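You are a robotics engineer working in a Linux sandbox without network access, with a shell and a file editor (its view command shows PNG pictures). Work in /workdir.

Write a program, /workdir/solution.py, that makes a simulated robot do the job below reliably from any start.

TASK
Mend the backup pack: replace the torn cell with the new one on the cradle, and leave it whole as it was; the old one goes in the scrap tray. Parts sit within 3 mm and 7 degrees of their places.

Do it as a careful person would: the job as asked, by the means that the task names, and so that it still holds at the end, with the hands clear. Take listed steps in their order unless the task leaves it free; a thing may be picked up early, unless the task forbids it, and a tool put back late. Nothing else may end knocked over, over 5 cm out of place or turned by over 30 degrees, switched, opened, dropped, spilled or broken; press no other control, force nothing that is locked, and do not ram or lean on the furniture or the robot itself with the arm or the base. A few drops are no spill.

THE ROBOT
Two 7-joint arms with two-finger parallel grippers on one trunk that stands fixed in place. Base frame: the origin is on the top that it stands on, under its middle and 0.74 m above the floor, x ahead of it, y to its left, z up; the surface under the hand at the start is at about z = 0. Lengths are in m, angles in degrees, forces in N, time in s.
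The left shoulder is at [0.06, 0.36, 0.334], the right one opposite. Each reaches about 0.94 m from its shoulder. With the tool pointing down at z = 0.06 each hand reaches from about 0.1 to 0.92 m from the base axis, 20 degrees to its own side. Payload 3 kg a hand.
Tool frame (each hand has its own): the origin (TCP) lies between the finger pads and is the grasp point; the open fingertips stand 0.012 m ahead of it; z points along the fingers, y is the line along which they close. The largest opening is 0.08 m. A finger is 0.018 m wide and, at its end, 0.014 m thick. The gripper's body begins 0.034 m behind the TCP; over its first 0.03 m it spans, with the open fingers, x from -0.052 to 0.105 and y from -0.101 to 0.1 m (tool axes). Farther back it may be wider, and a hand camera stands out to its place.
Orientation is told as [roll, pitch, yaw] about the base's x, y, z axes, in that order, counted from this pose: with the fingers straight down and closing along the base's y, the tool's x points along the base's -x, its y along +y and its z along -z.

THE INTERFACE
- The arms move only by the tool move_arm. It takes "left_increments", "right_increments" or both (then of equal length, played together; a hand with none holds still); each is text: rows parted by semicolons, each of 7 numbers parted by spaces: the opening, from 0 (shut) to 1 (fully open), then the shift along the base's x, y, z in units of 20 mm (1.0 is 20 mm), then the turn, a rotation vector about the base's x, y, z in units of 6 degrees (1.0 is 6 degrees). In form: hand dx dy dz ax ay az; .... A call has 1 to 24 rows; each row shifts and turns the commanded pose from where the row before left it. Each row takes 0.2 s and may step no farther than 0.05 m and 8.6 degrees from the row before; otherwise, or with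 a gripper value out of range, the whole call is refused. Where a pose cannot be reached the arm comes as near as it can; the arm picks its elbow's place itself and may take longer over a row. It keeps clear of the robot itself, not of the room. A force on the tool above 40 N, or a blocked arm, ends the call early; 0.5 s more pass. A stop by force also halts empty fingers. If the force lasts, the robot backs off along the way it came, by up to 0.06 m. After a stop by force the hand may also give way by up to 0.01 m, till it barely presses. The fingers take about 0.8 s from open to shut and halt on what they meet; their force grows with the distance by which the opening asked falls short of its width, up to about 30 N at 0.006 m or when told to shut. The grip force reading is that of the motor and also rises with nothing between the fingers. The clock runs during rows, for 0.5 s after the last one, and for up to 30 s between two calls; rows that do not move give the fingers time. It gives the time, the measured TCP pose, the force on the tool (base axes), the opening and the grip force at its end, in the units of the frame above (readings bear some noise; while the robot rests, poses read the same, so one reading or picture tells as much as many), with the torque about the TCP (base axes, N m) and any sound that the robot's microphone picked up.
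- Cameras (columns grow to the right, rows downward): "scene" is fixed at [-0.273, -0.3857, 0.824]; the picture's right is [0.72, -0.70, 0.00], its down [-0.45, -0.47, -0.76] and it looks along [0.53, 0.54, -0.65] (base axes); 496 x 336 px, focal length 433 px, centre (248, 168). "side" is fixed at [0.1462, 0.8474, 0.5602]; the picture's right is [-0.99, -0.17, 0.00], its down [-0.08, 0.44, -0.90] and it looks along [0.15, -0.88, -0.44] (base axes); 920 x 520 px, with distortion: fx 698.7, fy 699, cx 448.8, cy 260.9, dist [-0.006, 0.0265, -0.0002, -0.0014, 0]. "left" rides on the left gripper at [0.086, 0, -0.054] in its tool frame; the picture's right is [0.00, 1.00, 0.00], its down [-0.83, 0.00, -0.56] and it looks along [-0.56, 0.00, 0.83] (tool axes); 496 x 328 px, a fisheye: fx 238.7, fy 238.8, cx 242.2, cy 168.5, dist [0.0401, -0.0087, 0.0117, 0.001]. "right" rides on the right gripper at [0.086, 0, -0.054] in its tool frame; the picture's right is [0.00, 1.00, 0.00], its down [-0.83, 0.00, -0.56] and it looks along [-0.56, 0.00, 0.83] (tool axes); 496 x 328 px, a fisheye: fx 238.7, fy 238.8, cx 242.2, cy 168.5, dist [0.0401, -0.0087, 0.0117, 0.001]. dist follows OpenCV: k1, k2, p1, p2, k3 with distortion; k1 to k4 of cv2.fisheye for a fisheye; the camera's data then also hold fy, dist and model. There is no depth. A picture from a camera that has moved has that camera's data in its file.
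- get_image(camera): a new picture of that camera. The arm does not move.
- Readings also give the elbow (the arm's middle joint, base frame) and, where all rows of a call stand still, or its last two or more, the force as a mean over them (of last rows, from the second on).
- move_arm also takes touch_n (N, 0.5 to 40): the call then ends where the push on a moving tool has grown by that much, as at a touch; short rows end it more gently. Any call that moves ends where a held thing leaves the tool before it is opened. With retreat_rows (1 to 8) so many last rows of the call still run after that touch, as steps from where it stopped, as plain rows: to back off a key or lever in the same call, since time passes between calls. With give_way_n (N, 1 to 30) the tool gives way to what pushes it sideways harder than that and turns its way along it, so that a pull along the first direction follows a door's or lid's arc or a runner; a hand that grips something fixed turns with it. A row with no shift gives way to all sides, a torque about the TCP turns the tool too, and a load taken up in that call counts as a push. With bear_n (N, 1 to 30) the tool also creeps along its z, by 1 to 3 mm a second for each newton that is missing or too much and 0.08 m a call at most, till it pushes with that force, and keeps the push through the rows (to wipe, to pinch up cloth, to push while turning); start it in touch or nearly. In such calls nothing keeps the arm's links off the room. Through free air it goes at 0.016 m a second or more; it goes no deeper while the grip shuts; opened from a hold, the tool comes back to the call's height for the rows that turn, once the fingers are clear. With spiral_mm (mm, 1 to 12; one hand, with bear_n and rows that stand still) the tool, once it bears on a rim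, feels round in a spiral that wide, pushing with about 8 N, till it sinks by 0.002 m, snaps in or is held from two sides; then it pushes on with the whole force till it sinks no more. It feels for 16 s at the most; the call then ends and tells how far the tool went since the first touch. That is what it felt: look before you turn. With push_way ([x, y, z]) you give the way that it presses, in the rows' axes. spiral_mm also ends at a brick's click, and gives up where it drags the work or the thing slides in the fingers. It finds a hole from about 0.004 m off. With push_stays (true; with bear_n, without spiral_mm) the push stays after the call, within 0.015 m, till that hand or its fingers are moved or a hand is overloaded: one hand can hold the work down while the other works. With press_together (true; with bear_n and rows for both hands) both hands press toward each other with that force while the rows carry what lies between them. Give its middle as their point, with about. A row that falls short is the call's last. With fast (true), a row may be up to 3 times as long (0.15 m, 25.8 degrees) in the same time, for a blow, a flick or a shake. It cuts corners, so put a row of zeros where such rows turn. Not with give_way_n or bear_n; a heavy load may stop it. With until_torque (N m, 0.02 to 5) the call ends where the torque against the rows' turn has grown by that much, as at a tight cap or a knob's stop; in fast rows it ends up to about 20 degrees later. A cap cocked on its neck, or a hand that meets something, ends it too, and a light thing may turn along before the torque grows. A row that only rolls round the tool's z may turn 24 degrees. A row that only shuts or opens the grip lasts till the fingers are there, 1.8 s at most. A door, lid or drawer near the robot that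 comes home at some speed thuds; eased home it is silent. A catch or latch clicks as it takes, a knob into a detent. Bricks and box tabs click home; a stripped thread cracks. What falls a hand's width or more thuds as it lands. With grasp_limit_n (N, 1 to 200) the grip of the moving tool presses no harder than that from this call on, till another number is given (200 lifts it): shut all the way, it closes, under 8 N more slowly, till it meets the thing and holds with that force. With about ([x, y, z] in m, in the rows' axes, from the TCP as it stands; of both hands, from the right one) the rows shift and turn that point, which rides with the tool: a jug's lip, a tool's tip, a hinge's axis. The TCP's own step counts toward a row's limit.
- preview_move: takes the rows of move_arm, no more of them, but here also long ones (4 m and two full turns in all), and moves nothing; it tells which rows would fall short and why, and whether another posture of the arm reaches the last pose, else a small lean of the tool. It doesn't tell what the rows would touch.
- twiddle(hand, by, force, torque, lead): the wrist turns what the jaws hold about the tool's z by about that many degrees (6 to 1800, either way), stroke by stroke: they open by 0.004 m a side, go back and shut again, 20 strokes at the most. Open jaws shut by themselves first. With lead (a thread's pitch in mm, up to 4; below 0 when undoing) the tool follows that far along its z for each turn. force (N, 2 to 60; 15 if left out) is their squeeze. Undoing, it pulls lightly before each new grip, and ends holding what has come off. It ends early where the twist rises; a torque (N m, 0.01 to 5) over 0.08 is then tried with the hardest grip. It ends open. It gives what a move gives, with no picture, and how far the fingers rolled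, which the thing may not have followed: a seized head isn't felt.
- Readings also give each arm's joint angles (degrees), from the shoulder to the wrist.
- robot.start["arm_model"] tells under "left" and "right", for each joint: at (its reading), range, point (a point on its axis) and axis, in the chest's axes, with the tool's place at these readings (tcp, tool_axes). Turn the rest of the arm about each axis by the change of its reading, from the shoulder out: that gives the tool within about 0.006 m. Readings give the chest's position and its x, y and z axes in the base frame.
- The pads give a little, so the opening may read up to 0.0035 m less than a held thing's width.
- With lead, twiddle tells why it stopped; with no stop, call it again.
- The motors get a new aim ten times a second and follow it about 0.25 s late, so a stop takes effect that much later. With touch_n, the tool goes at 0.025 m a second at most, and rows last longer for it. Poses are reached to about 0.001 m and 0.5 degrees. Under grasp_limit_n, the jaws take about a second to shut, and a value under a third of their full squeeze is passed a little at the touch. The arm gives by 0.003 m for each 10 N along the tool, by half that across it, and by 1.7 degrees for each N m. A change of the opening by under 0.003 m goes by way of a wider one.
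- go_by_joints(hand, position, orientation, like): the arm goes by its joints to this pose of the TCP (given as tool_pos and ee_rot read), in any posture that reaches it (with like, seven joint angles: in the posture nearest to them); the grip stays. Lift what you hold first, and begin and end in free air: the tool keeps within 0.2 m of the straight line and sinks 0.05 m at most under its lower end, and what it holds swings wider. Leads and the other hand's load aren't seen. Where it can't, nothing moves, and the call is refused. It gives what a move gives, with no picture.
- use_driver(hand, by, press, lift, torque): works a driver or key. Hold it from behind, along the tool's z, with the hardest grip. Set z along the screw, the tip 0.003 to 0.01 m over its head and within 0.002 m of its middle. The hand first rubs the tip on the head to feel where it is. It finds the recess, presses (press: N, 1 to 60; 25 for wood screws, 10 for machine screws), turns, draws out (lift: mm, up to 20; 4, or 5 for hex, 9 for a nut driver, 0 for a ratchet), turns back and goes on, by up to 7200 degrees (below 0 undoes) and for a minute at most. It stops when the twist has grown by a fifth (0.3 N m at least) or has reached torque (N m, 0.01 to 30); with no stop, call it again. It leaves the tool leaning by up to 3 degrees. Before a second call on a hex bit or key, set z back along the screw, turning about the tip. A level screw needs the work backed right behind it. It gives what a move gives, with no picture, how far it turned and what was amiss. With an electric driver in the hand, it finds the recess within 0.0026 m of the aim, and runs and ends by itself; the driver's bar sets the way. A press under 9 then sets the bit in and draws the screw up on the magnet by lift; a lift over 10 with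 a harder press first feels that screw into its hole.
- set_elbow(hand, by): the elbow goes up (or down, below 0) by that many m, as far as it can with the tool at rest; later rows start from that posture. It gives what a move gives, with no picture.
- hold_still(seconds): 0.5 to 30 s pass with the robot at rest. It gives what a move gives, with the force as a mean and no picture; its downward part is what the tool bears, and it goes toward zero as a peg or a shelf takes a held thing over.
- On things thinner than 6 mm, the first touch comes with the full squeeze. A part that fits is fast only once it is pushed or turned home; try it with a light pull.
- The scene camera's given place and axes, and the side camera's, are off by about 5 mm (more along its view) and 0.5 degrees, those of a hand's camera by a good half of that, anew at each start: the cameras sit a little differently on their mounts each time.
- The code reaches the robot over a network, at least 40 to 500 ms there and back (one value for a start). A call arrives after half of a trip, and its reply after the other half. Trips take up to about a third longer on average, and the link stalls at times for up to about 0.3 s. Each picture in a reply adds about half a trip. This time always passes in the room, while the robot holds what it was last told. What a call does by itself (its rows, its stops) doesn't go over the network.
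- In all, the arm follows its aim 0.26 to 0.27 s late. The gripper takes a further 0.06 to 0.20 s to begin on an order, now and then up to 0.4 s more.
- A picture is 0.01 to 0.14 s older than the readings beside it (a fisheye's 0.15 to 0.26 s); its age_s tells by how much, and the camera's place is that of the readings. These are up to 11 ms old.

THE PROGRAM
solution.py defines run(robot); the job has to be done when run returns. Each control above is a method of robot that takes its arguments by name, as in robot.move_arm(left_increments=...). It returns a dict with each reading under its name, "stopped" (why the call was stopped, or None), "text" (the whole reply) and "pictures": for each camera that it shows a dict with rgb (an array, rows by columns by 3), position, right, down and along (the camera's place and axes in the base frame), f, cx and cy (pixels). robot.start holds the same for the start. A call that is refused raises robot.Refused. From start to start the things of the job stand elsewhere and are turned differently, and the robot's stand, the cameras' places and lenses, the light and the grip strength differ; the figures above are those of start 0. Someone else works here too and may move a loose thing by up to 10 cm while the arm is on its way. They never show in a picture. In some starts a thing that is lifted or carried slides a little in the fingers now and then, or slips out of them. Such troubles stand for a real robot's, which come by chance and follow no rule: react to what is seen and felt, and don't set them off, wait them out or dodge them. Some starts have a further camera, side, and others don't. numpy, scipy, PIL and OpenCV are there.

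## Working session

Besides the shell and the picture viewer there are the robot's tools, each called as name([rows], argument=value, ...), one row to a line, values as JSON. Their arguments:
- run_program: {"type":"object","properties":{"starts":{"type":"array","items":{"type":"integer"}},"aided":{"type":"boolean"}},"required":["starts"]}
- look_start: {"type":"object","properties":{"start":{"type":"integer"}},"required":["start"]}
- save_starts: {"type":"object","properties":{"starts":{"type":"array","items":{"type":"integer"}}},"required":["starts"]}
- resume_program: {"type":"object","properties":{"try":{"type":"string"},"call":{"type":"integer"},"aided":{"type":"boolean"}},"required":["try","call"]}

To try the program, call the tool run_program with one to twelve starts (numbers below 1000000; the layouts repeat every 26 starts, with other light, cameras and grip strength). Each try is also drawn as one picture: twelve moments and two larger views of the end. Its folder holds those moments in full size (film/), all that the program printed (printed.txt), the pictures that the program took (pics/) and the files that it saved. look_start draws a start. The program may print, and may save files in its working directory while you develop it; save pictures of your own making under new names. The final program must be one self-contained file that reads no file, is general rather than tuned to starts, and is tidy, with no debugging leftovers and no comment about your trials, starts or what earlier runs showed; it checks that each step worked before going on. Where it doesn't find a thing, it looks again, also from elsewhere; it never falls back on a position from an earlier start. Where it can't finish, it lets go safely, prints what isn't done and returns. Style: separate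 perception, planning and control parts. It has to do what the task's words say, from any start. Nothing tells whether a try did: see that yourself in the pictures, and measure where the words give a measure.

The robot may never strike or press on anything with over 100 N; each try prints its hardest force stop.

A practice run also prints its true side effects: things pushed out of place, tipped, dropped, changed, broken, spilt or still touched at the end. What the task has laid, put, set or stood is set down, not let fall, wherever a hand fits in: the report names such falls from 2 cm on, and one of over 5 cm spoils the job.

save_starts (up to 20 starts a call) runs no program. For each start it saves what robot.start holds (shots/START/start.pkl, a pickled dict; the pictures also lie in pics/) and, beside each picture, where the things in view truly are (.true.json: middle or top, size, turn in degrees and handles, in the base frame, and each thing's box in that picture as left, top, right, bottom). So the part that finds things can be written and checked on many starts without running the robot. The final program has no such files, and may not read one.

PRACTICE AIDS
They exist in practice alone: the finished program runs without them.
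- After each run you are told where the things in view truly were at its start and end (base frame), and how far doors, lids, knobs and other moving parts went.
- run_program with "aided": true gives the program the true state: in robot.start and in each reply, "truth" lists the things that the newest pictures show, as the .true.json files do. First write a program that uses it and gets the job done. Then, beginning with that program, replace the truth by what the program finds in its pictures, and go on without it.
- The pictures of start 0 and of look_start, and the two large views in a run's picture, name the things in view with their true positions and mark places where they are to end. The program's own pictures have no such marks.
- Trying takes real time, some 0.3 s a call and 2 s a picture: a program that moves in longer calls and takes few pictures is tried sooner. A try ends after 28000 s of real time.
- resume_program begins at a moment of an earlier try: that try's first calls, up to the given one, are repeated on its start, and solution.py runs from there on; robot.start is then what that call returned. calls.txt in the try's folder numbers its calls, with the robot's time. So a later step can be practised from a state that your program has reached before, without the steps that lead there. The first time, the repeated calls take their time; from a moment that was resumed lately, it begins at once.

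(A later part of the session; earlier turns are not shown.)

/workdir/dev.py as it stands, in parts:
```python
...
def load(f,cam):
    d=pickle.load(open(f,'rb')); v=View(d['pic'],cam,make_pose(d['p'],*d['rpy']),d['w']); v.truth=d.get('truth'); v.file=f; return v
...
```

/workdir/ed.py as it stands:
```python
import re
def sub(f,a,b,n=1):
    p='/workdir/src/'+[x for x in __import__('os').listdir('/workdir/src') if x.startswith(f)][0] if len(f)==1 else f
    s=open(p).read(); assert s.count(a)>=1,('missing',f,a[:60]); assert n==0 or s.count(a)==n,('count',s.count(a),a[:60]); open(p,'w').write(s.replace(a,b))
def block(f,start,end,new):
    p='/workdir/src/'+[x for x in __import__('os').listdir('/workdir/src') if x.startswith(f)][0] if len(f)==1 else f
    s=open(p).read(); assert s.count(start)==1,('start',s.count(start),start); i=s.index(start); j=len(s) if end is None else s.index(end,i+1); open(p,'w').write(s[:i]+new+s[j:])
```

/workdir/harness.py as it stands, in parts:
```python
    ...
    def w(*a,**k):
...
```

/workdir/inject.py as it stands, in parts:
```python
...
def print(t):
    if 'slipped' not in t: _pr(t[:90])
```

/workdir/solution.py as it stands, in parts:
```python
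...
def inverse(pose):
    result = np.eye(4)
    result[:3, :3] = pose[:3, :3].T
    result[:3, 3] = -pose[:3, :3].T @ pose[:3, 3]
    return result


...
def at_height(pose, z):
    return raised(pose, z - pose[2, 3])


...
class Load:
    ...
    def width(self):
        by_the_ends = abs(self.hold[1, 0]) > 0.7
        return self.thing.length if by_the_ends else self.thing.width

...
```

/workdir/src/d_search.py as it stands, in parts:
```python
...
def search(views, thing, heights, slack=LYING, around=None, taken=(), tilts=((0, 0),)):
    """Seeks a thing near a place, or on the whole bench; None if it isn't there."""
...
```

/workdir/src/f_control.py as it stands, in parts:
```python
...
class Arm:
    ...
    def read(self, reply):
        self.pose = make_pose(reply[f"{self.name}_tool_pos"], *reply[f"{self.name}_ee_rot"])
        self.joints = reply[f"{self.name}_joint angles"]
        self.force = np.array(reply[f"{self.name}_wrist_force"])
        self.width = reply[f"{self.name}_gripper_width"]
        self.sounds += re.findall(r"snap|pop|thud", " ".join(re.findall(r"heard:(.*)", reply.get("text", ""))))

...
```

```bash
cd /workdir && cat src/b_things.py src/e_planning.py
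```

```text
# ======================================================================================
# The things of the job
# ======================================================================================

LID_Z, BOARD_Z, CLIP_Z, CELL_Z = 0.079, 0.056, 0.040, 0.017  # their origins' heights in the pack
CLIP_OFFSETS = (0.022, -0.022)                               # across the pack, from its middle
CELL_OFFSETS = (-0.048, -0.016, 0.016, 0.048)                # along it
CONTACT_X = 0.036                                            # from a cell's middle to its contacts
TRAY_FLOOR_Z = 0.004


@dataclass(eq=False)
class Thing:
    """A thing's shape and what is known of its place."""
    name: str
    solids: list                # as it shows in pictures; the first is its body
    hull: list = None           # as it stands in the way, where that differs
    rest_z: float = 0.0         # height of its origin where it lies on the bench
    rest_pitch: float = 0.0
    width: float = 0.0          # between the fingers
    length: float = 0.0         # between the fingers, where it can be gripped by the ends as well
    grip_z: float = 0.0         # height of the TCP over its origin
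    hole_x: float = 0.0         # from its middle to the holes that run down through its ends
    pose: np.ndarray = None
    seat: np.ndarray = None     # where it belongs in the pack
    upside_down: bool = False

    def __post_init__(self):
        self.hull = self.hull or self.solids
        self.body = self.solids[0]
        self.round = isinstance(self.body, Rod)
        self.slim = self.body.half[1] < 0.01
        self.two_ended = any(abs(solid.centre[0]) > 0.01 for solid in self.solids[1:])
        self.surface = np.vstack([solid.surface() for solid in self.hull])
        low, high = self.surface.min(0), self.surface.max(0)
        self.bounds, self.top = Box(high - low, (low + high) / 2), high[2]

    def is_in_seat(self, pose):
        seat = self.seat
        return seat is not None and distance(pose, seat) < 0.008 and abs(pose[:3, 0] @ seat[:3, 0]) > 0.97

    def gap(self, points):
        local = transform(inverse(self.pose), points)
        gaps = self.bounds.gap(local)
        near = gaps < 0.036
        if near.any():
            gaps[near] = np.min([solid.gap(local[near]) for solid in self.hull], 0)
        return gaps


def open_box(length, width, height, wall, floor):
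    return [Box((length, width, floor), (0, 0, floor / 2)),
            *[Box((length, wall, height), (0, side * (width - wall) / 2, height / 2)) for side in (-1, 1)],
            *[Box((wall, width, height), (side * (length - wall) / 2, 0, height / 2)) for side in (-1, 1)]]


def new_lid():
    shell = Box((0.1814, 0.1054, 0.0498), (0, 0, -0.0401), "white")
    handle = Box((0.0687, 0.0132, 0.0165), (0, 0, -0.005), "black")
    return Thing("lid", [shell, handle], rest_z=0.065, width=0.014, length=0.07)


def new_board():
    plate = Box((0.1574, 0.0515, 0.001), (0, 0, -0.0135), "green")
    heat_sink = Box((0.031, 0.023, 0.0145), (0, 0, -0.00575))
    fin_tops = Box((0.032, 0.024, 0.0001), (0, 0, 0.002), "white")
    socket_top = Box((0.0113, 0.022, 0.0001), (0.0604, 0, -0.0066), "white")
    socket = Box((0.012, 0.022, 0.007), (0.0604, 0, -0.01))
    return Thing("board", [plate, heat_sink, fin_tops, socket_top], [plate, heat_sink, fin_tops, socket],
                 rest_z=0.015, width=0.024, length=0.032, grip_z=0.002)


def new_clip(name):
    bar = Box((0.1507, 0.0113, 0.0112), (0, 0, -0.0077), "yellow")
    return Thing(name, [bar], rest_z=0.0133, width=0.012, hole_x=0.07)


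def new_cell(name, torn=False):
    """A cell's x points to its plus end, which has the red ring."""
    sleeve = Rod(0.0649, 0.0183, (-0.0004, 0, 0), "blue")
    marks = [Band(0.0036, 0.0183, (0.0245, 0, 0), "red")] + [Patch(0.02, 0.0183, colour="grey")] * torn
    return Thing(name, [sleeve, *marks], [sleeve], rest_z=0.0091, width=0.018, length=0.065, grip_z=0.008)


def new_pack():
    """The pack's lower half, with its two rows of posts, its contacts and the strap that it is bolted by."""
    posts = [Box((0.01, 0.054, 0.046), (x, 0, 0.023)) for x in (-0.071, 0.071)]
    contacts = [Box((0.012, 0.004, 0.024), (x, y, 0.012)) for x in CELL_OFFSETS for y in (-CONTACT_X, CONTACT_X)]
    strap = Box((0.23, 0.026, 0.006), (0, 0, 0.003))
    return Thing("pack", [*open_box(0.182, 0.106, 0.019, 0.007, 0.008), *posts, *contacts, strap])


def new_tray():
    outside = Box((0.118, 0.108, 0.025), (0, 0, 0.0125), "red")
    return Thing("scrap tray", [outside], open_box(0.12, 0.11, 0.025, 0.005, TRAY_FLOOR_Z))


def new_cradle():
    """The cradle is known by its plate with the cell that lies on it."""
    plate = Box((0.08, 0.06, 0.008), (0, 0, 0.004), "white")
    pegs = [Box((0.007, 0.003, 0.015), (x, y, 0.0075)) for x in (-0.023, 0.023) for y in (-0.0115, 0.0115)]
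    return Thing("cradle", [plate, Rod(0.0649, 0.0183, (0, 0, CELL_Z), "blue")], [plate, *pegs])


def new_leaflet():
    """The leaflet's origin is the middle of its foot, and its x runs up the leaning sheet."""
    sheet = Box((0.3, 0.42, 0.003), (0.15, 0, 0), "white")
    with_stand = Box((0.3, 0.42, 0.03), (0.15, 0, -0.0135))
    return Thing("leaflet", [sheet], [with_stand], rest_z=0.0045, rest_pitch=-60.0)


def finger_boxes(opening):
    """Both fingers in the hand's frame: the pad, and the shank that slants out to the body."""
    steps = (((0.018, 0.014, 0.022), 0.007, -0.001), ((0.019, 0.019, 0.012), 0.0125, 0.014),
             ((0.021, 0.019, 0.014), 0.0185, 0.027))
    return [Box(size, (0, side * (opening / 2 + y), z)) for side in (-1, 1) for size, y, z in steps]


def lies_in(thing, other):
    return other.body.gap(transform(inverse(other.pose) @ thing.pose, thing.body.centre)) < 0


def tilted(thing, pose, roll, pitch=0.0):
    """The pose, turned about the middle of the thing's body."""
    return pose @ make_pose(thing.body.centre, roll, pitch) @ make_pose(-thing.body.centre)


def levelled(thing, pose):
    """A round thing's pose, rolled about its length till z is as upright as can be."""
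    if not thing.round:
        return pose
    return make_pose(pose[:3, 3], 0, -np.degrees(np.arcsin(np.clip(pose[2, 0], -1, 1))), yaw_of(pose))


# ======================================================================================
# Planning
# ======================================================================================

WORK_BEARING, REST_BEARING = 40, -125   # an arm's turn about its base, toward the middle
NEAREST, FARTHEST = 0.33, 0.78          # from its shoulder, a hand works with the elbow up
FULL_OPENING = 0.08
FINGERTIP = 0.012                       # ahead of the TCP

HAND_POINTS = np.vstack([box.surface() for box in (
    Box((0.04, 0.196, 0.01), (0, 0, 0.039)), Box((0.06, 0.204, 0.065), (0, 0, 0.074)),   # body
    Box((0.03, 0.04, 0.045), (0.037, 0, 0.0565)),                                        # box on its back
    Box((0.03, 0.04, 0.02), (-0.09, 0, 0.054)), Box((0.09, 0.04, 0.035), (-0.075, 0, 0.08)))])  # camera
FINGER_POINTS = np.vstack([box.surface(0.007) for box in finger_boxes(0)[3:]])
MAST = [Capsule((0, 0, 0), (0, 0, 0.05), 0.062), Capsule((-0.04, 0, 0.08), (-0.08, 0, 0.6), 0.02)]


@dataclass
class Margins:
    """The least gaps that are planned for. The arm's allows for its elbow straying aside."""
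    arm: float
    hand: float
    fingers: float


ROOMY, PLAIN, TIGHT = Margins(0.04, 0.009, 0.002), Margins(0.014, 0.004, 0.002), Margins(0.004, 0.0015, 0.001)
PASSING, LOOKING = Margins(0.03, 0.003, 0.003), Margins(0.035, 0.015, 0.015)


class ArmShape:
    """Where an arm's links are for a pose of its hand, with the elbow up."""

    def __init__(self, shoulder):
        self.shoulder = np.asarray(shoulder, float)
        self.sign = -np.sign(self.shoulder[1])

    def bearing(self, hand):
        x, y = hand[:2, 3] - self.shoulder[:2]
        return self.sign * np.degrees(np.arctan2(y, x))

    def middle_yaw(self, hand):
        """The hand's yaw at which the last joint is in the middle of its range."""
        return self.sign * (self.bearing(hand) + 45)

    def reaches(self, hand):
        tips, wrist = np.linalg.norm((transform(hand, [(0, 0, 0), (0, 0, 0.2)]) - self.shoulder)[:, :2], axis=1)
        return (NEAREST <= min(tips + 0.03, wrist) and wrist <= FARTHEST and tilt_of(hand) < 50
                and abs(wrapped(yaw_of(hand) - self.middle_yaw(hand))) < 148)

    def up_the_forearm(self, wrist):
        span = np.linalg.norm(self.shoulder - wrist)
        line = (self.shoulder - wrist) / span
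        angle = np.radians(12) + np.arccos(np.clip((span ** 2 + 0.393 ** 2 - 0.327 ** 2) / (2 * span * 0.393), -1, 1))
        return np.cos(angle) * line + np.sin(angle) * unit((0, 0, 1) - line[2] * line)

    def spheres(self, hand):
        """Centres and radii of spheres round the wrist and the forearm."""
        up = hand[:3, 2]
        top = hand[:3, 3] + 0.207 * up
        back = homeward = unit((self.shoulder - top) * (1, 1, 0))
        forearm = np.zeros(3)
        for _ in range(4):  # the wrist lies back from the hand's top, on the side that the forearm leans to
            back = 0.2 * back + 0.1 * homeward + forearm
            back = unit(back - (back @ up) * up)
            wrist = top + 0.088 * back
            forearm = self.up_the_forearm(wrist)
        bulge = self.sign * 0.078 * np.cross(back, up)
        centres = [transform(hand, (0.045, -0.045 * self.sign, 0.135))]
        centres += [top - down * up for down in (0.08, 0.04, -0.01)] + [(top + wrist) / 2]
        centres += [wrist + way * forearm for way in (0, 0.06, 0.12, 0.18, 0.24)]
        centres += [wrist + bulge + way * forearm for way in (0, 0.06, 0.12)]
        return np.array(centres), np.array([0.03] + [0.048] * 4 + [0.055] * 8)

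    def between(self, start, end, step=0.02, turn=8.0):
        """Poses on the way, turning the way round that the last joint allows."""
        ends = []
        for pose in (start, end):
            roll, pitch, yaw = angles_of(pose)
            ends.append(np.array([*pose[:3, 3], roll, pitch, wrapped(yaw, self.middle_yaw(pose))]))
        change = ends[1] - ends[0]
        count = max(1, int(np.ceil(max(np.linalg.norm(change[:3]) / step, np.abs(change[3:]).sum() / turn))))
        return [make_pose(state[:3], *state[3:]) for state in np.linspace(*ends, count + 1)[1:]]

    def resting_links(self):
        """The arm's foot, column and shoulder while it is turned away."""
        foot, neck = self.shoulder * (1, 1, 0), self.shoulder * (1, 1, 0.6)
        across = transform(make_pose(yaw=self.sign * REST_BEARING), (0, 0.072, 0))
        return [Capsule(foot + (0, 0, 0.06), foot + (-0.1, 0, 0.06), 0.096), Capsule(foot, neck, 0.074),
                Capsule(neck, self.shoulder + across, 0.074), Capsule(neck, self.shoulder - across, 0.074)]


@dataclass
class Load:
    thing: Thing
    hold: np.ndarray    # its pose in the hand's frame

    def width(self):
        by_the_ends = abs(self.hold[1, 0]) > 0.7
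        return self.thing.length if by_the_ends else self.thing.width

    def opening_at(self, pose, extra=0.014):
        """How wide the fingers open round the thing there; between the pack's cells there is no room."""
        cramped = self.thing.round and self.thing.is_in_seat(pose)
        return min(FULL_OPENING, self.width() + (0.0008 if cramped else extra))


class Scene:
    """All that a hand has to keep clear of."""

    def __init__(self, things, arm_shapes):
        self.things = things
        self.robot = [link for shape in arm_shapes for link in shape.resting_links()] + MAST
        self.walls = []

    def fence_in(self, low, high):
        """Keeps the hands off the wall behind the mat, and off the benches on both sides of it."""
        self.walls = [Box((1, 4, 4), (high[0] + 0.505, 0, 0)),
                      *[Box((2, 1, 0.28), (0, y, 0.14)) for y in (low[1] - 0.59, high[1] + 0.59)]]

    def others(self, thing):
        return [other for other in self.things if other is not thing and other.pose is not None]

    def clear(self, shape, hand, opening, load, margins, hosts=()):
        """Whether the arm fits there. The load may touch the hosts."""
        centres, radii = shape.spheres(hand)
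        finger = FINGER_POINTS + (0, opening / 2, 0)
        groups = [centres, transform(hand, HAND_POINTS), transform(hand, np.vstack([finger, finger * (1, -1, 1)])),
                  transform(hand @ load.hold, load.thing.surface) if load else np.zeros((0, 3))]
        if min((centres[:, 2] - radii).min(), groups[1][:, 2].min()) < margins.hand or groups[2][:, 2].min() < -0.004:
            return False
        points, sizes = np.vstack(groups), [len(group) for group in groups]
        for obstacle in self.others(load and load.thing) + self.walls + self.robot:
            for_arm = 0 if obstacle in self.robot else margins.arm  # the robot keeps its links off itself
            for_load = -np.inf if obstacle in hosts else margins.hand
            needs = np.repeat([for_arm, margins.hand, margins.fingers, for_load], sizes)
            needs[:len(radii)] += radii
            if np.any(obstacle.gap(points) < needs):
                return False
        return True

    def hosts(self, thing, pose, within=0.012):
        """The things that the thing lies in, on, against or round at that pose."""
        points, back = transform(pose, thing.surface), inverse(pose)
        touched = [other for other in self.others(thing) + self.walls + self.robot if other.gap(points).min() < within]
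        return touched + [other for other in self.others(thing)
                          if thing.bounds.gap(transform(back @ other.pose, other.surface)).min() < 0]

    def workable(self, shape, load, pose, opening, margins):
        """Whether the arm can hold the load like that at the pose, and come straight up from there."""
        hand = pose @ inverse(load.hold)
        if not shape.reaches(hand):
            return False
        shut = replace(margins, fingers=-0.001)  # nothing else may come between the pads
        if load.thing.is_in_seat(pose):
            if not suits_seat(load):
                return False
            margins = shut = replace(margins, fingers=-np.inf)
        hosts = self.hosts(load.thing, pose)
        return (all(self.clear(shape, raised(hand, up), opening, load, margins, hosts) for up in (0, 0.03, 0.06))
                and self.clear(shape, hand, load.width(), load, shut, hosts))

    def can_slide(self, thing, shift):
        """Whether the thing runs into nothing on that way."""
        swept = transform(thing.pose, thing.surface) + spaced((0, 0, 0), shift, 0.004)[:, None]
        passed = (other.gap(swept) for other in self.others(thing))
        return all(gaps.min() > min(gaps[0].min(), 0) - 0.002 for gaps in passed)

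    def can_stroke(self, shape, thing, hand, shift):
        """Whether the hand, with its shut fingertips on the thing, has room for that shift."""
        load, others = Load(thing, np.eye(4)), self.others(thing) + self.walls + self.robot
        return all(shape.reaches(pose) and self.clear(shape, pose, 0, load, TIGHT, others)
                   for pose in (shifted(hand, step) for step in spaced((0, 0, 0), shift, 0.006)))

    def routes(self, shape, start, end, opening, load):
        """Ways that go up, across and down in the clear, the lowest first. A detour turns the hand in the open."""
        places = [make_pose((x, y, 0)) for x in np.arange(0.2, 0.41, 0.05) for y in np.arange(-0.24, 0.25, 0.06)
                  if np.linalg.norm((x, y) - shape.shoulder[:2]) > NEAREST - 0.02]
        places.sort(key=lambda place: distance(place, start) + distance(place, end))
        detours = [[]] + [[shifted(pose, place[:3, 3] - pose[:3, 3]) for pose in (start, end)] for place in places[:20]]
        heights = max(start[2, 3], end[2, 3]) + np.array([0, 0.02, 0.04, 0.06, 0.09, 0.13, 0.2, 0.3])
        for z, detour in sorted(itertools.product(heights, detours), key=lambda way: way[0] + 0.025 * bool(way[1])):
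            stops = [at_height(pose, z) for pose in (start, *detour, end)]
            across = (raised(pose, -0.012) for a, b in zip(stops, stops[1:]) for pose in shape.between(a, b))
            if (all(self.clear(shape, pose, opening, load, PASSING) for pose in across)
                    and all(self.clear(shape, pose, opening, load, TIGHT) for pose in shape.between(stops[-1], end))):
                yield stops + [end]


def holds_for(thing):
    """Ways to grip the thing, the plainest first, each as its pose in the hand."""
    across = (0, 180)
    by_the_ends = ([0], [0], (0, 12, -12, 24, -24, 36, -36), (90, -90))
    if thing.round:
        families = [([0], [0], (0, 10, -10), across), ([0], (8, -8), (0, 10, -10), across),
                    ([0], [0], (22, -22, 35, -35), across), by_the_ends, ((11, -11, 22, -22), [0], [0], across)]
    else:
        families = [([0], (0, 3, -3, 6, -6), [0], across), ([0], (0, 6, -6, 15, -15), (0, 20, -20), across),
                    by_the_ends if thing.length else ((15, -15, 30, -30, 50, -50), (0, 15, -15), [0], across)]
    for along, roll, pitch, yaw in itertools.chain(*(itertools.product(*family) for family in families)):
        dip = np.radians(0.006 * abs(pitch) + (0 if thing.round else 0.02 * abs(roll)))  # of the fingers' corners
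        yield inverse(make_pose((along / 1000, 0, 0), roll=roll) @ make_pose(pitch=pitch, yaw=yaw)
                      @ make_pose((0, 0, thing.grip_z + dip)))


def squared(thing, hold):
    """The hold once the pads have turned the thing square to them and into their middle."""
    axes = np.hstack([hold[:3, :3], -hold[:3, :3]]).T
    result = hold.copy()
    result[:3, :3] = Rotation.align_vectors([(0, 1, 0)], [axes[axes[:, 1].argmax()]])[0].as_matrix() @ hold[:3, :3]
    result[1, 3] = 0
    return levelled(thing, result)


def suits_seat(load):
    """Whether fingers that hold the thing like that have room beside it in the pack."""
    hand = inverse(levelled(load.thing, load.hold))
    return abs(hand[1, 1]) > 0.98 and tilt_of(hand) < 14 and abs(hand[0, 3]) < (0.009 if load.thing.round else 0.025)


def fingertips_on(thing, pose, yaw, across=0.0, lean=0.0):
    """The pose of a hand whose fingertips touch the top of the thing at that pose."""
    tips = make_pose(transform(pose, (0, across, thing.top)), pitch=lean, yaw=yaw_of(pose) + yaw)
    return tips @ make_pose((0, 0, FINGERTIP))


def shifts_for(thing):
    """Shifts along and across a thing, the shortest first."""
    lengths = [0] + [side * length for length in (0.022, 0.045, 0.07, 0.11, 0.16, 0.23) for side in (1, -1)]
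    steps = sorted(itertools.product(lengths, lengths, [0]), key=np.linalg.norm)
    return transform(make_pose(yaw=yaw_of(thing.pose)), steps[1:])


def drags_for(thing, shifts):
    """Strokes that draw a thing along by one of the shifts, each as the hand's pose and its shift."""
    for shift in shifts:
        for lean, across, yaw in itertools.product((0, -7, -14), (0, 0.006, -0.006), (90, -90, 0, 180)):
            yield fingertips_on(thing, thing.pose, yaw, across, lean), shift


def tumbles_for(thing, pose):
    """Strokes that tip a square bar over, always the same way round: they bear on it just inside its leading edge."""
    return [(fingertips_on(thing, pose, yaw, 0.0118), 0.013 * pose[:3, 1]) for yaw in (90, -90)]


def seat_goals(thing):
    """The seat, then the seat rolled a little, for a hand that has to lean away from something."""
    rolls = (0,) if thing.round else (0, 2, -2, 4, -4, 6, -6, 8, -8)
    return [tilted(thing, thing.seat, roll) for roll in rolls]


def edge_first(thing, spots):
    """Each spot, and the same with one edge of the thing still up, for a hand that can't lay it flat."""
    return [raised(tilted(thing, spot, roll), thing.body.half[1] * np.radians(abs(roll)))
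            for spot in spots for roll in (0, 15, -15)]


def tray_goals(cell, tray):
    offsets = sorted(itertools.product((0, 0.014, -0.014), repeat=2), key=np.linalg.norm)
    return [make_pose(transform(tray.pose, (x, y, TRAY_FLOOR_Z + cell.rest_z)), yaw=yaw)
            for x, y in offsets for yaw in sorted(range(-165, 181, 15), key=abs)]


def parking_goals(thing, scene, mat, shape, near, reserved):
    """Poses on the bare mat outside the reserved circles, the handiest for that arm first."""
    places = np.array(list(itertools.product(np.arange(0.1, 0.66, 0.015), np.arange(-0.4, 0.5, 0.02), [thing.rest_z])))
    underside = thing.surface[thing.surface[:, 2] < thing.surface[:, 2].min() + 1e-4] + (0, 0, 0.004)
    spots = []
    for turn in range(-150, 181, 30):
        turned = make_pose(yaw=yaw_of(near) + turn)
        feet = places[:, None] + transform(turned, underside)
        room = mat.margin(feet).min(1) + 0.005
        middles, feet, room = places[room > 0.012], feet[room > 0.012], room[room > 0.012]
        for other in scene.others(thing):
            room = np.minimum(room, other.gap(feet).min(1))
        for place, radius in reserved:
            room[np.linalg.norm(feet[..., :2] - place[:2, 3], axis=-1).min(1) < radius] = 0
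        radii = np.linalg.norm((middles - shape.shoulder)[:, :2], axis=1)
        costs = (np.linalg.norm(middles[:, :2] - near[:2, 3], axis=1) + abs(turn) / 900 - 5 * np.minimum(room, 0.028)
                 - 2 * np.minimum(np.min([link.gap(middles) for link in scene.robot + scene.walls], 0), 0.14)
                 + 0.5 * ((radii < NEAREST + 0.02) | (radii > FARTHEST - 0.02)))
        spots += [(cost, shifted(turned, middle)) for cost, middle, gap in zip(costs, middles, room) if gap > 0.012]
    return [pose for _, pose in sorted(spots, key=lambda spot: spot[0])]
```

```bash
cd /workdir && cat src/f_control.py
```

```text
# ======================================================================================
# Control
# ======================================================================================

SWING_Z = 0.42


class Mishap(Exception):
    """A step went wrong in a way that another attempt may put right."""


class GiveUp(Exception):
    """The job can't be finished."""


class Arm:
    def __init__(self, robot, name):
        self.robot, self.name = robot, name
        self.shape = ArmShape(np.add(robot.start["chest position"], robot.start["arm_model"][name]["point"][0]))
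        self.camera = Camera()
        self.load = self.view = None
        self.sounds = []
        self.read(robot.start)
        self.aim, self.opening = self.pose, min(self.width, FULL_OPENING)

    def read(self, reply):
        self.pose = make_pose(reply[f"{self.name}_tool_pos"], *reply[f"{self.name}_ee_rot"])
        self.joints = reply[f"{self.name}_joint angles"]
        self.force = np.array(reply[f"{self.name}_wrist_force"])
        self.width = reply[f"{self.name}_gripper_width"]
        self.sounds += re.findall(r"snap|pop|thud", " ".join(re.findall(r"heard:(.*)", reply.get("text", ""))))

    def heard_snap(self):
        return self.sounds[-1:] == ["snap"]

    def track_load(self):
        if self.load:
            thing = self.load.thing
            thing.pose = self.pose @ self.load.hold
            if self.width < 0.5 * thing.width:
                self.load, thing.pose = None, flat(thing.pose, thing.rest_z)
                raise Mishap(f"the {thing.name} slipped out of the fingers")

    def rows(self, poses):
        rows = [(self.opening / FULL_OPENING, *(b[:3, 3] - a[:3, 3]) / 0.02, *turn_between(a, b) / 6)
                for a, b in zip([self.aim] + poses, poses)]
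        return {f"{self.name}_increments": "; ".join(" ".join(f"{value:.5f}" for value in row) for row in rows)}

    def play(self, poses, **options):
        """Goes through the poses, a row each; tells whether it got to the last."""
        for first in range(0, len(poses), 24):
            batch = poses[first:first + 24]
            reply = self.robot.move_arm(**self.rows(batch), **options)
            self.read(reply)
            if not reply["stopped"]:
                self.aim = batch[-1]
            elif "on the row's line" in reply["text"]:
                way = [pose for a, b in zip([self.aim] + batch, batch) for pose in self.shape.between(a, b, 0.0002)]
                self.aim = min(way, key=lambda pose: distance(pose, self.pose))
            else:
                self.aim = self.pose
            self.track_load()
            if reply["stopped"]:
                return False
        return True

    def follow(self, stops, step=0.035, **options):
        poses = [pose for a, b in zip([self.aim] + stops, stops) if distance(a, b) + angle_between(a, b) > 1e-5
                 for pose in self.shape.between(a, b, step)]
        return self.play(poses + [stops[-1]], **options)

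    def can_follow(self, stops):
        poses = [pose for a, b in zip([self.aim] + stops, stops) for pose in self.shape.between(a, b, 0.5, 90)]
        return "fall short" not in self.robot.preview_move(**self.rows(poses[:24]))["text"]

    def aim_for(self, target, gain=1.0):
        """The aim that moves the hand by what it still lacks of the target."""
        aim = shifted(self.aim, gain * (target[:3, 3] - self.pose[:3, 3]))
        aim[:3, :3] = nudge((0, 0, 0, *gain * turn_between(self.pose, target)))[:3, :3] @ aim[:3, :3]
        return aim

    def settle(self, target, tolerance=0.0004):
        """Corrects the aim till the hand is over the target."""
        for _ in range(6):
            miss = np.abs(target[:3, 3] - self.pose[:3, 3]) * (1, 1, 0.3)
            if miss.max() < tolerance and angle_between(self.pose, target) < 1000 * tolerance:
                return
            self.play([self.aim_for(target, 0.7)])

    def lower(self, by, touch, step=None):
        """Goes straight down till it meets something with that force."""
        self.follow([raised(self.aim, -by)], step or (0.004 if by > 0.015 else 0.002), touch_n=touch)

    def lower_to(self, z, touch, within=0.001):
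        """Goes straight down to that height, trying anew after a touch; tells how far it stayed above it."""
        for _ in range(3):
            if self.pose[2, 3] - z > within:
                self.lower(self.pose[2, 3] - z, touch)
        return self.pose[2, 3] - z

    def bear_down(self, force, lowest):
        """Goes down in short steps till it bears on something with that force."""
        free_force = self.force[2]
        self.lower(self.pose[2, 3] - lowest, touch=force, step=0.002)
        for _ in range(8):
            if self.force[2] - free_force < force and self.pose[2, 3] > lowest:
                self.play([raised(self.aim, -0.001)] * 3)

    def rise(self, by, step=0.02):
        top = raised(self.aim, by)
        if not any(self.follow([top], step) for _ in range(3)):
            raise Mishap("the hand is held back on its way up")

    def set_fingers(self, opening):
        self.opening = min(opening, FULL_OPENING)
        if not any(self.play([self.aim] * 3) for _ in range(3)):
            raise Mishap("the fingers are jammed")

    def release(self, opening):
        """Takes back any downward push, then opens the fingers."""
        self.load = None
        if self.aim[2, 3] < self.pose[2, 3] - 0.003:
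            self.play([at_height(self.aim, self.pose[2, 3] - 0.002)])
        self.set_fingers(opening)

    def look(self):
        picture = self.robot.get_image(camera=self.name)["pictures"][self.name]
        self.view = View(picture, self.camera, self.pose, self.width)
        return self.view

    def take_posture(self, pose, like):
        for _ in range(2):
            reply = self.robot.go_by_joints(hand=self.name, position=pose[:3, 3].tolist(),
                                            orientation=angles_of(pose).tolist(), like=[float(angle) for angle in like])
            self.read(reply)
            self.aim = self.pose if reply["stopped"] else pose
            self.track_load()
            if not reply["stopped"]:
                return
        raise Mishap(f"the {self.name} arm is held up")

    def straighten(self):
        """Brings the elbow, which strays aside as the hand goes about, back over the arm."""
        _, lean, twist, bend, roll, nod, spin = self.joints
        if abs(twist) > 12 and tilt_of(self.aim) < 8:
            with suppress(self.robot.Refused):
                self.take_posture(self.aim, (self.shape.bearing(self.aim), lean, 0, bend, 0, nod, spin + roll))

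    def swing_to(self, bearing):
        """Turns the raised arm about its base, in the posture with the elbow up."""
        self.rise(max(0.0, SWING_Z - self.aim[2, 3]), step=0.035)
        start, foot = self.shape.bearing(self.pose), self.shape.shoulder * (1, 1, 0)
        for turn in np.linspace(start, bearing, 1 + max(1, int(np.ceil(abs(bearing - start) / 56))))[1:]:
            pose = make_pose(foot, yaw=self.shape.sign * turn) @ make_pose((0.48, 0, SWING_Z))
            self.take_posture(pose, (turn, -14, 0, 122, 0, 73, 0))
```

```bash
cd /workdir && python - <<'E'
import re,glob,numpy as np
zs=[];hs=[]
for f in sorted(glob.glob('runs/02[678]*/log.txt')):
    L=open(f).read().split('\n')
    for i,l in enumerate(L):
        m=re.search(r' T +p\[([-\d.]+), ([-\d.]+), ([-\d.]+)\].* w(2[456]\.\d)',l)
        if m and float(m[3])<15.5:
            for k in L[i:i+10]:
                mm=re.search(r'measure_hold.*clip.*-> \[([-\d.]+) ([-\d.]+) ([-\d.]+)\|',k)
                if mm:
                    zs.append(float(m[3]));hs.append(float(mm[3]));break
zs=np.array(zs);hs=np.array(hs)
print(len(zs),np.percentile(zs,[0,5,25,50,75,95,100]),np.percentile(hs,[0,5,25,50,75,95,100]))
E
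```

```text
81 [12.3 12.6 12.9 13.3 13.8 14.4 15.1] [-2.5 -0.7  0.5  1.1  1.5  2.4  3. ]
```

```bash
cd /workdir && python - <<'E'
from PIL import Image
a=Image.open('runs/035_start253/pics/223_right.png');b=Image.open('runs/035_start253/pics/405_right.png')
s=Image.new('RGB',(a.width*2,a.height));s.paste(a,(0,0));s.paste(b,(a.width,0))
s=s.resize((int(s.width*1.6),int(s.height*1.6)),Image.LANCZOS);s.save('v/a.png')
E
```

```text
(no output)
```

View /workdir/v/a.png

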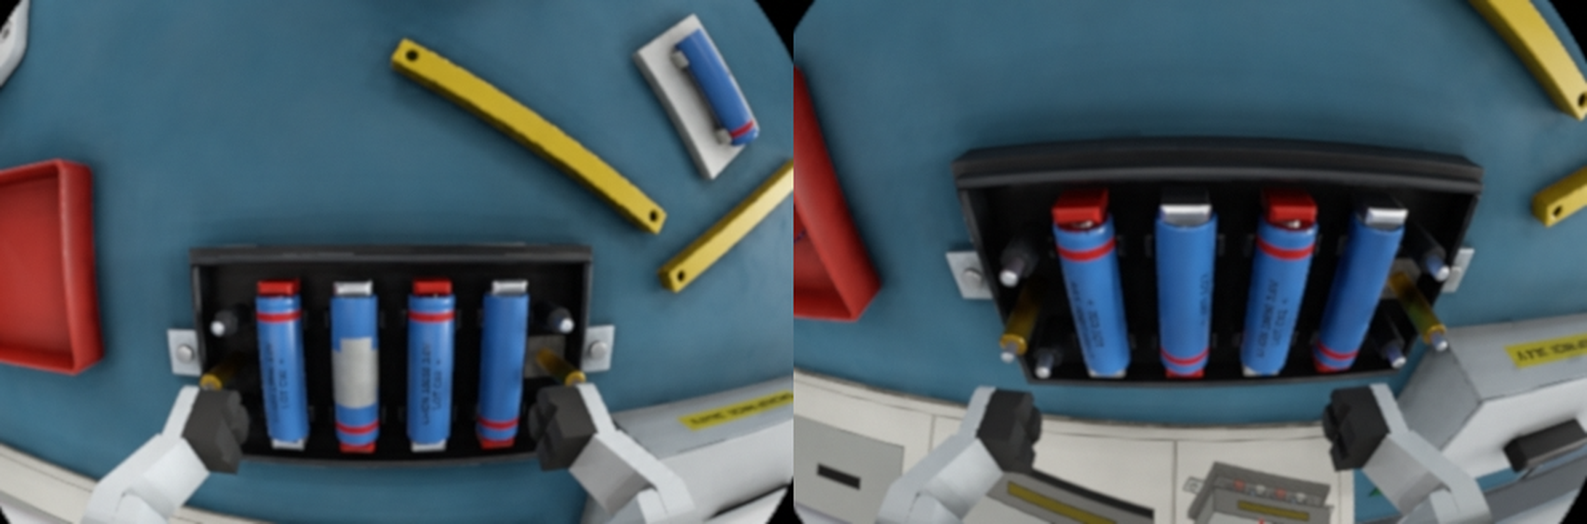

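```bash
cd /workdir && cp -r src src_bak_035 && python - <<'E'
from ed import sub
sub('g','''        arm, hand, width = self.arm, thing.pose @ inverse(load.hold), load.width()
        self.failed_grips.append(hand)''','''        arm, hand, width = self.arm, thing.pose @ inverse(load.hold), load.width()
        hand = at_height(hand, max(hand[2, 3], LOWEST_GRIP))
        self.failed_grips.append(hand)''')
sub('g','''PUSH_FORCE = 22.0 ''','''LOWEST_GRIP = 0.0145    # keeps the fingertips off the mat
PUSH_FORCE = 22.0 ''')
E
sed -n 5,14p src/g_task.py; ./build.sh final; grep -c harness solution.py
```

```text
# ======================================================================================

ATTEMPTS = 12
LOOK_HEIGHT = 0.05      # over a grip, for the last look at a thing
HOVER_HEIGHT = 0.012    # over a seat, for the last look at how a thing is held
LOWEST_GRIP = 0.0145    # keeps the fingertips off the mat
PUSH_FORCE = 22.0       # the most that a part is pushed home with
STROKE_FORCE = 3.5      # with which the fingertips bear on a thing that they draw along
SEARCH_STEPS = ((0, 0), (0, 0), (1, 0), (-1, 0), (0, 0.8), (0, -0.8), (2, 0), (-2, 0))  # mm, round a seat
OUTLOOKS = (            # pairs of high poses over the bench: x, y toward the other arm, z, pitch, yaw
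1751 solution.py
0
```

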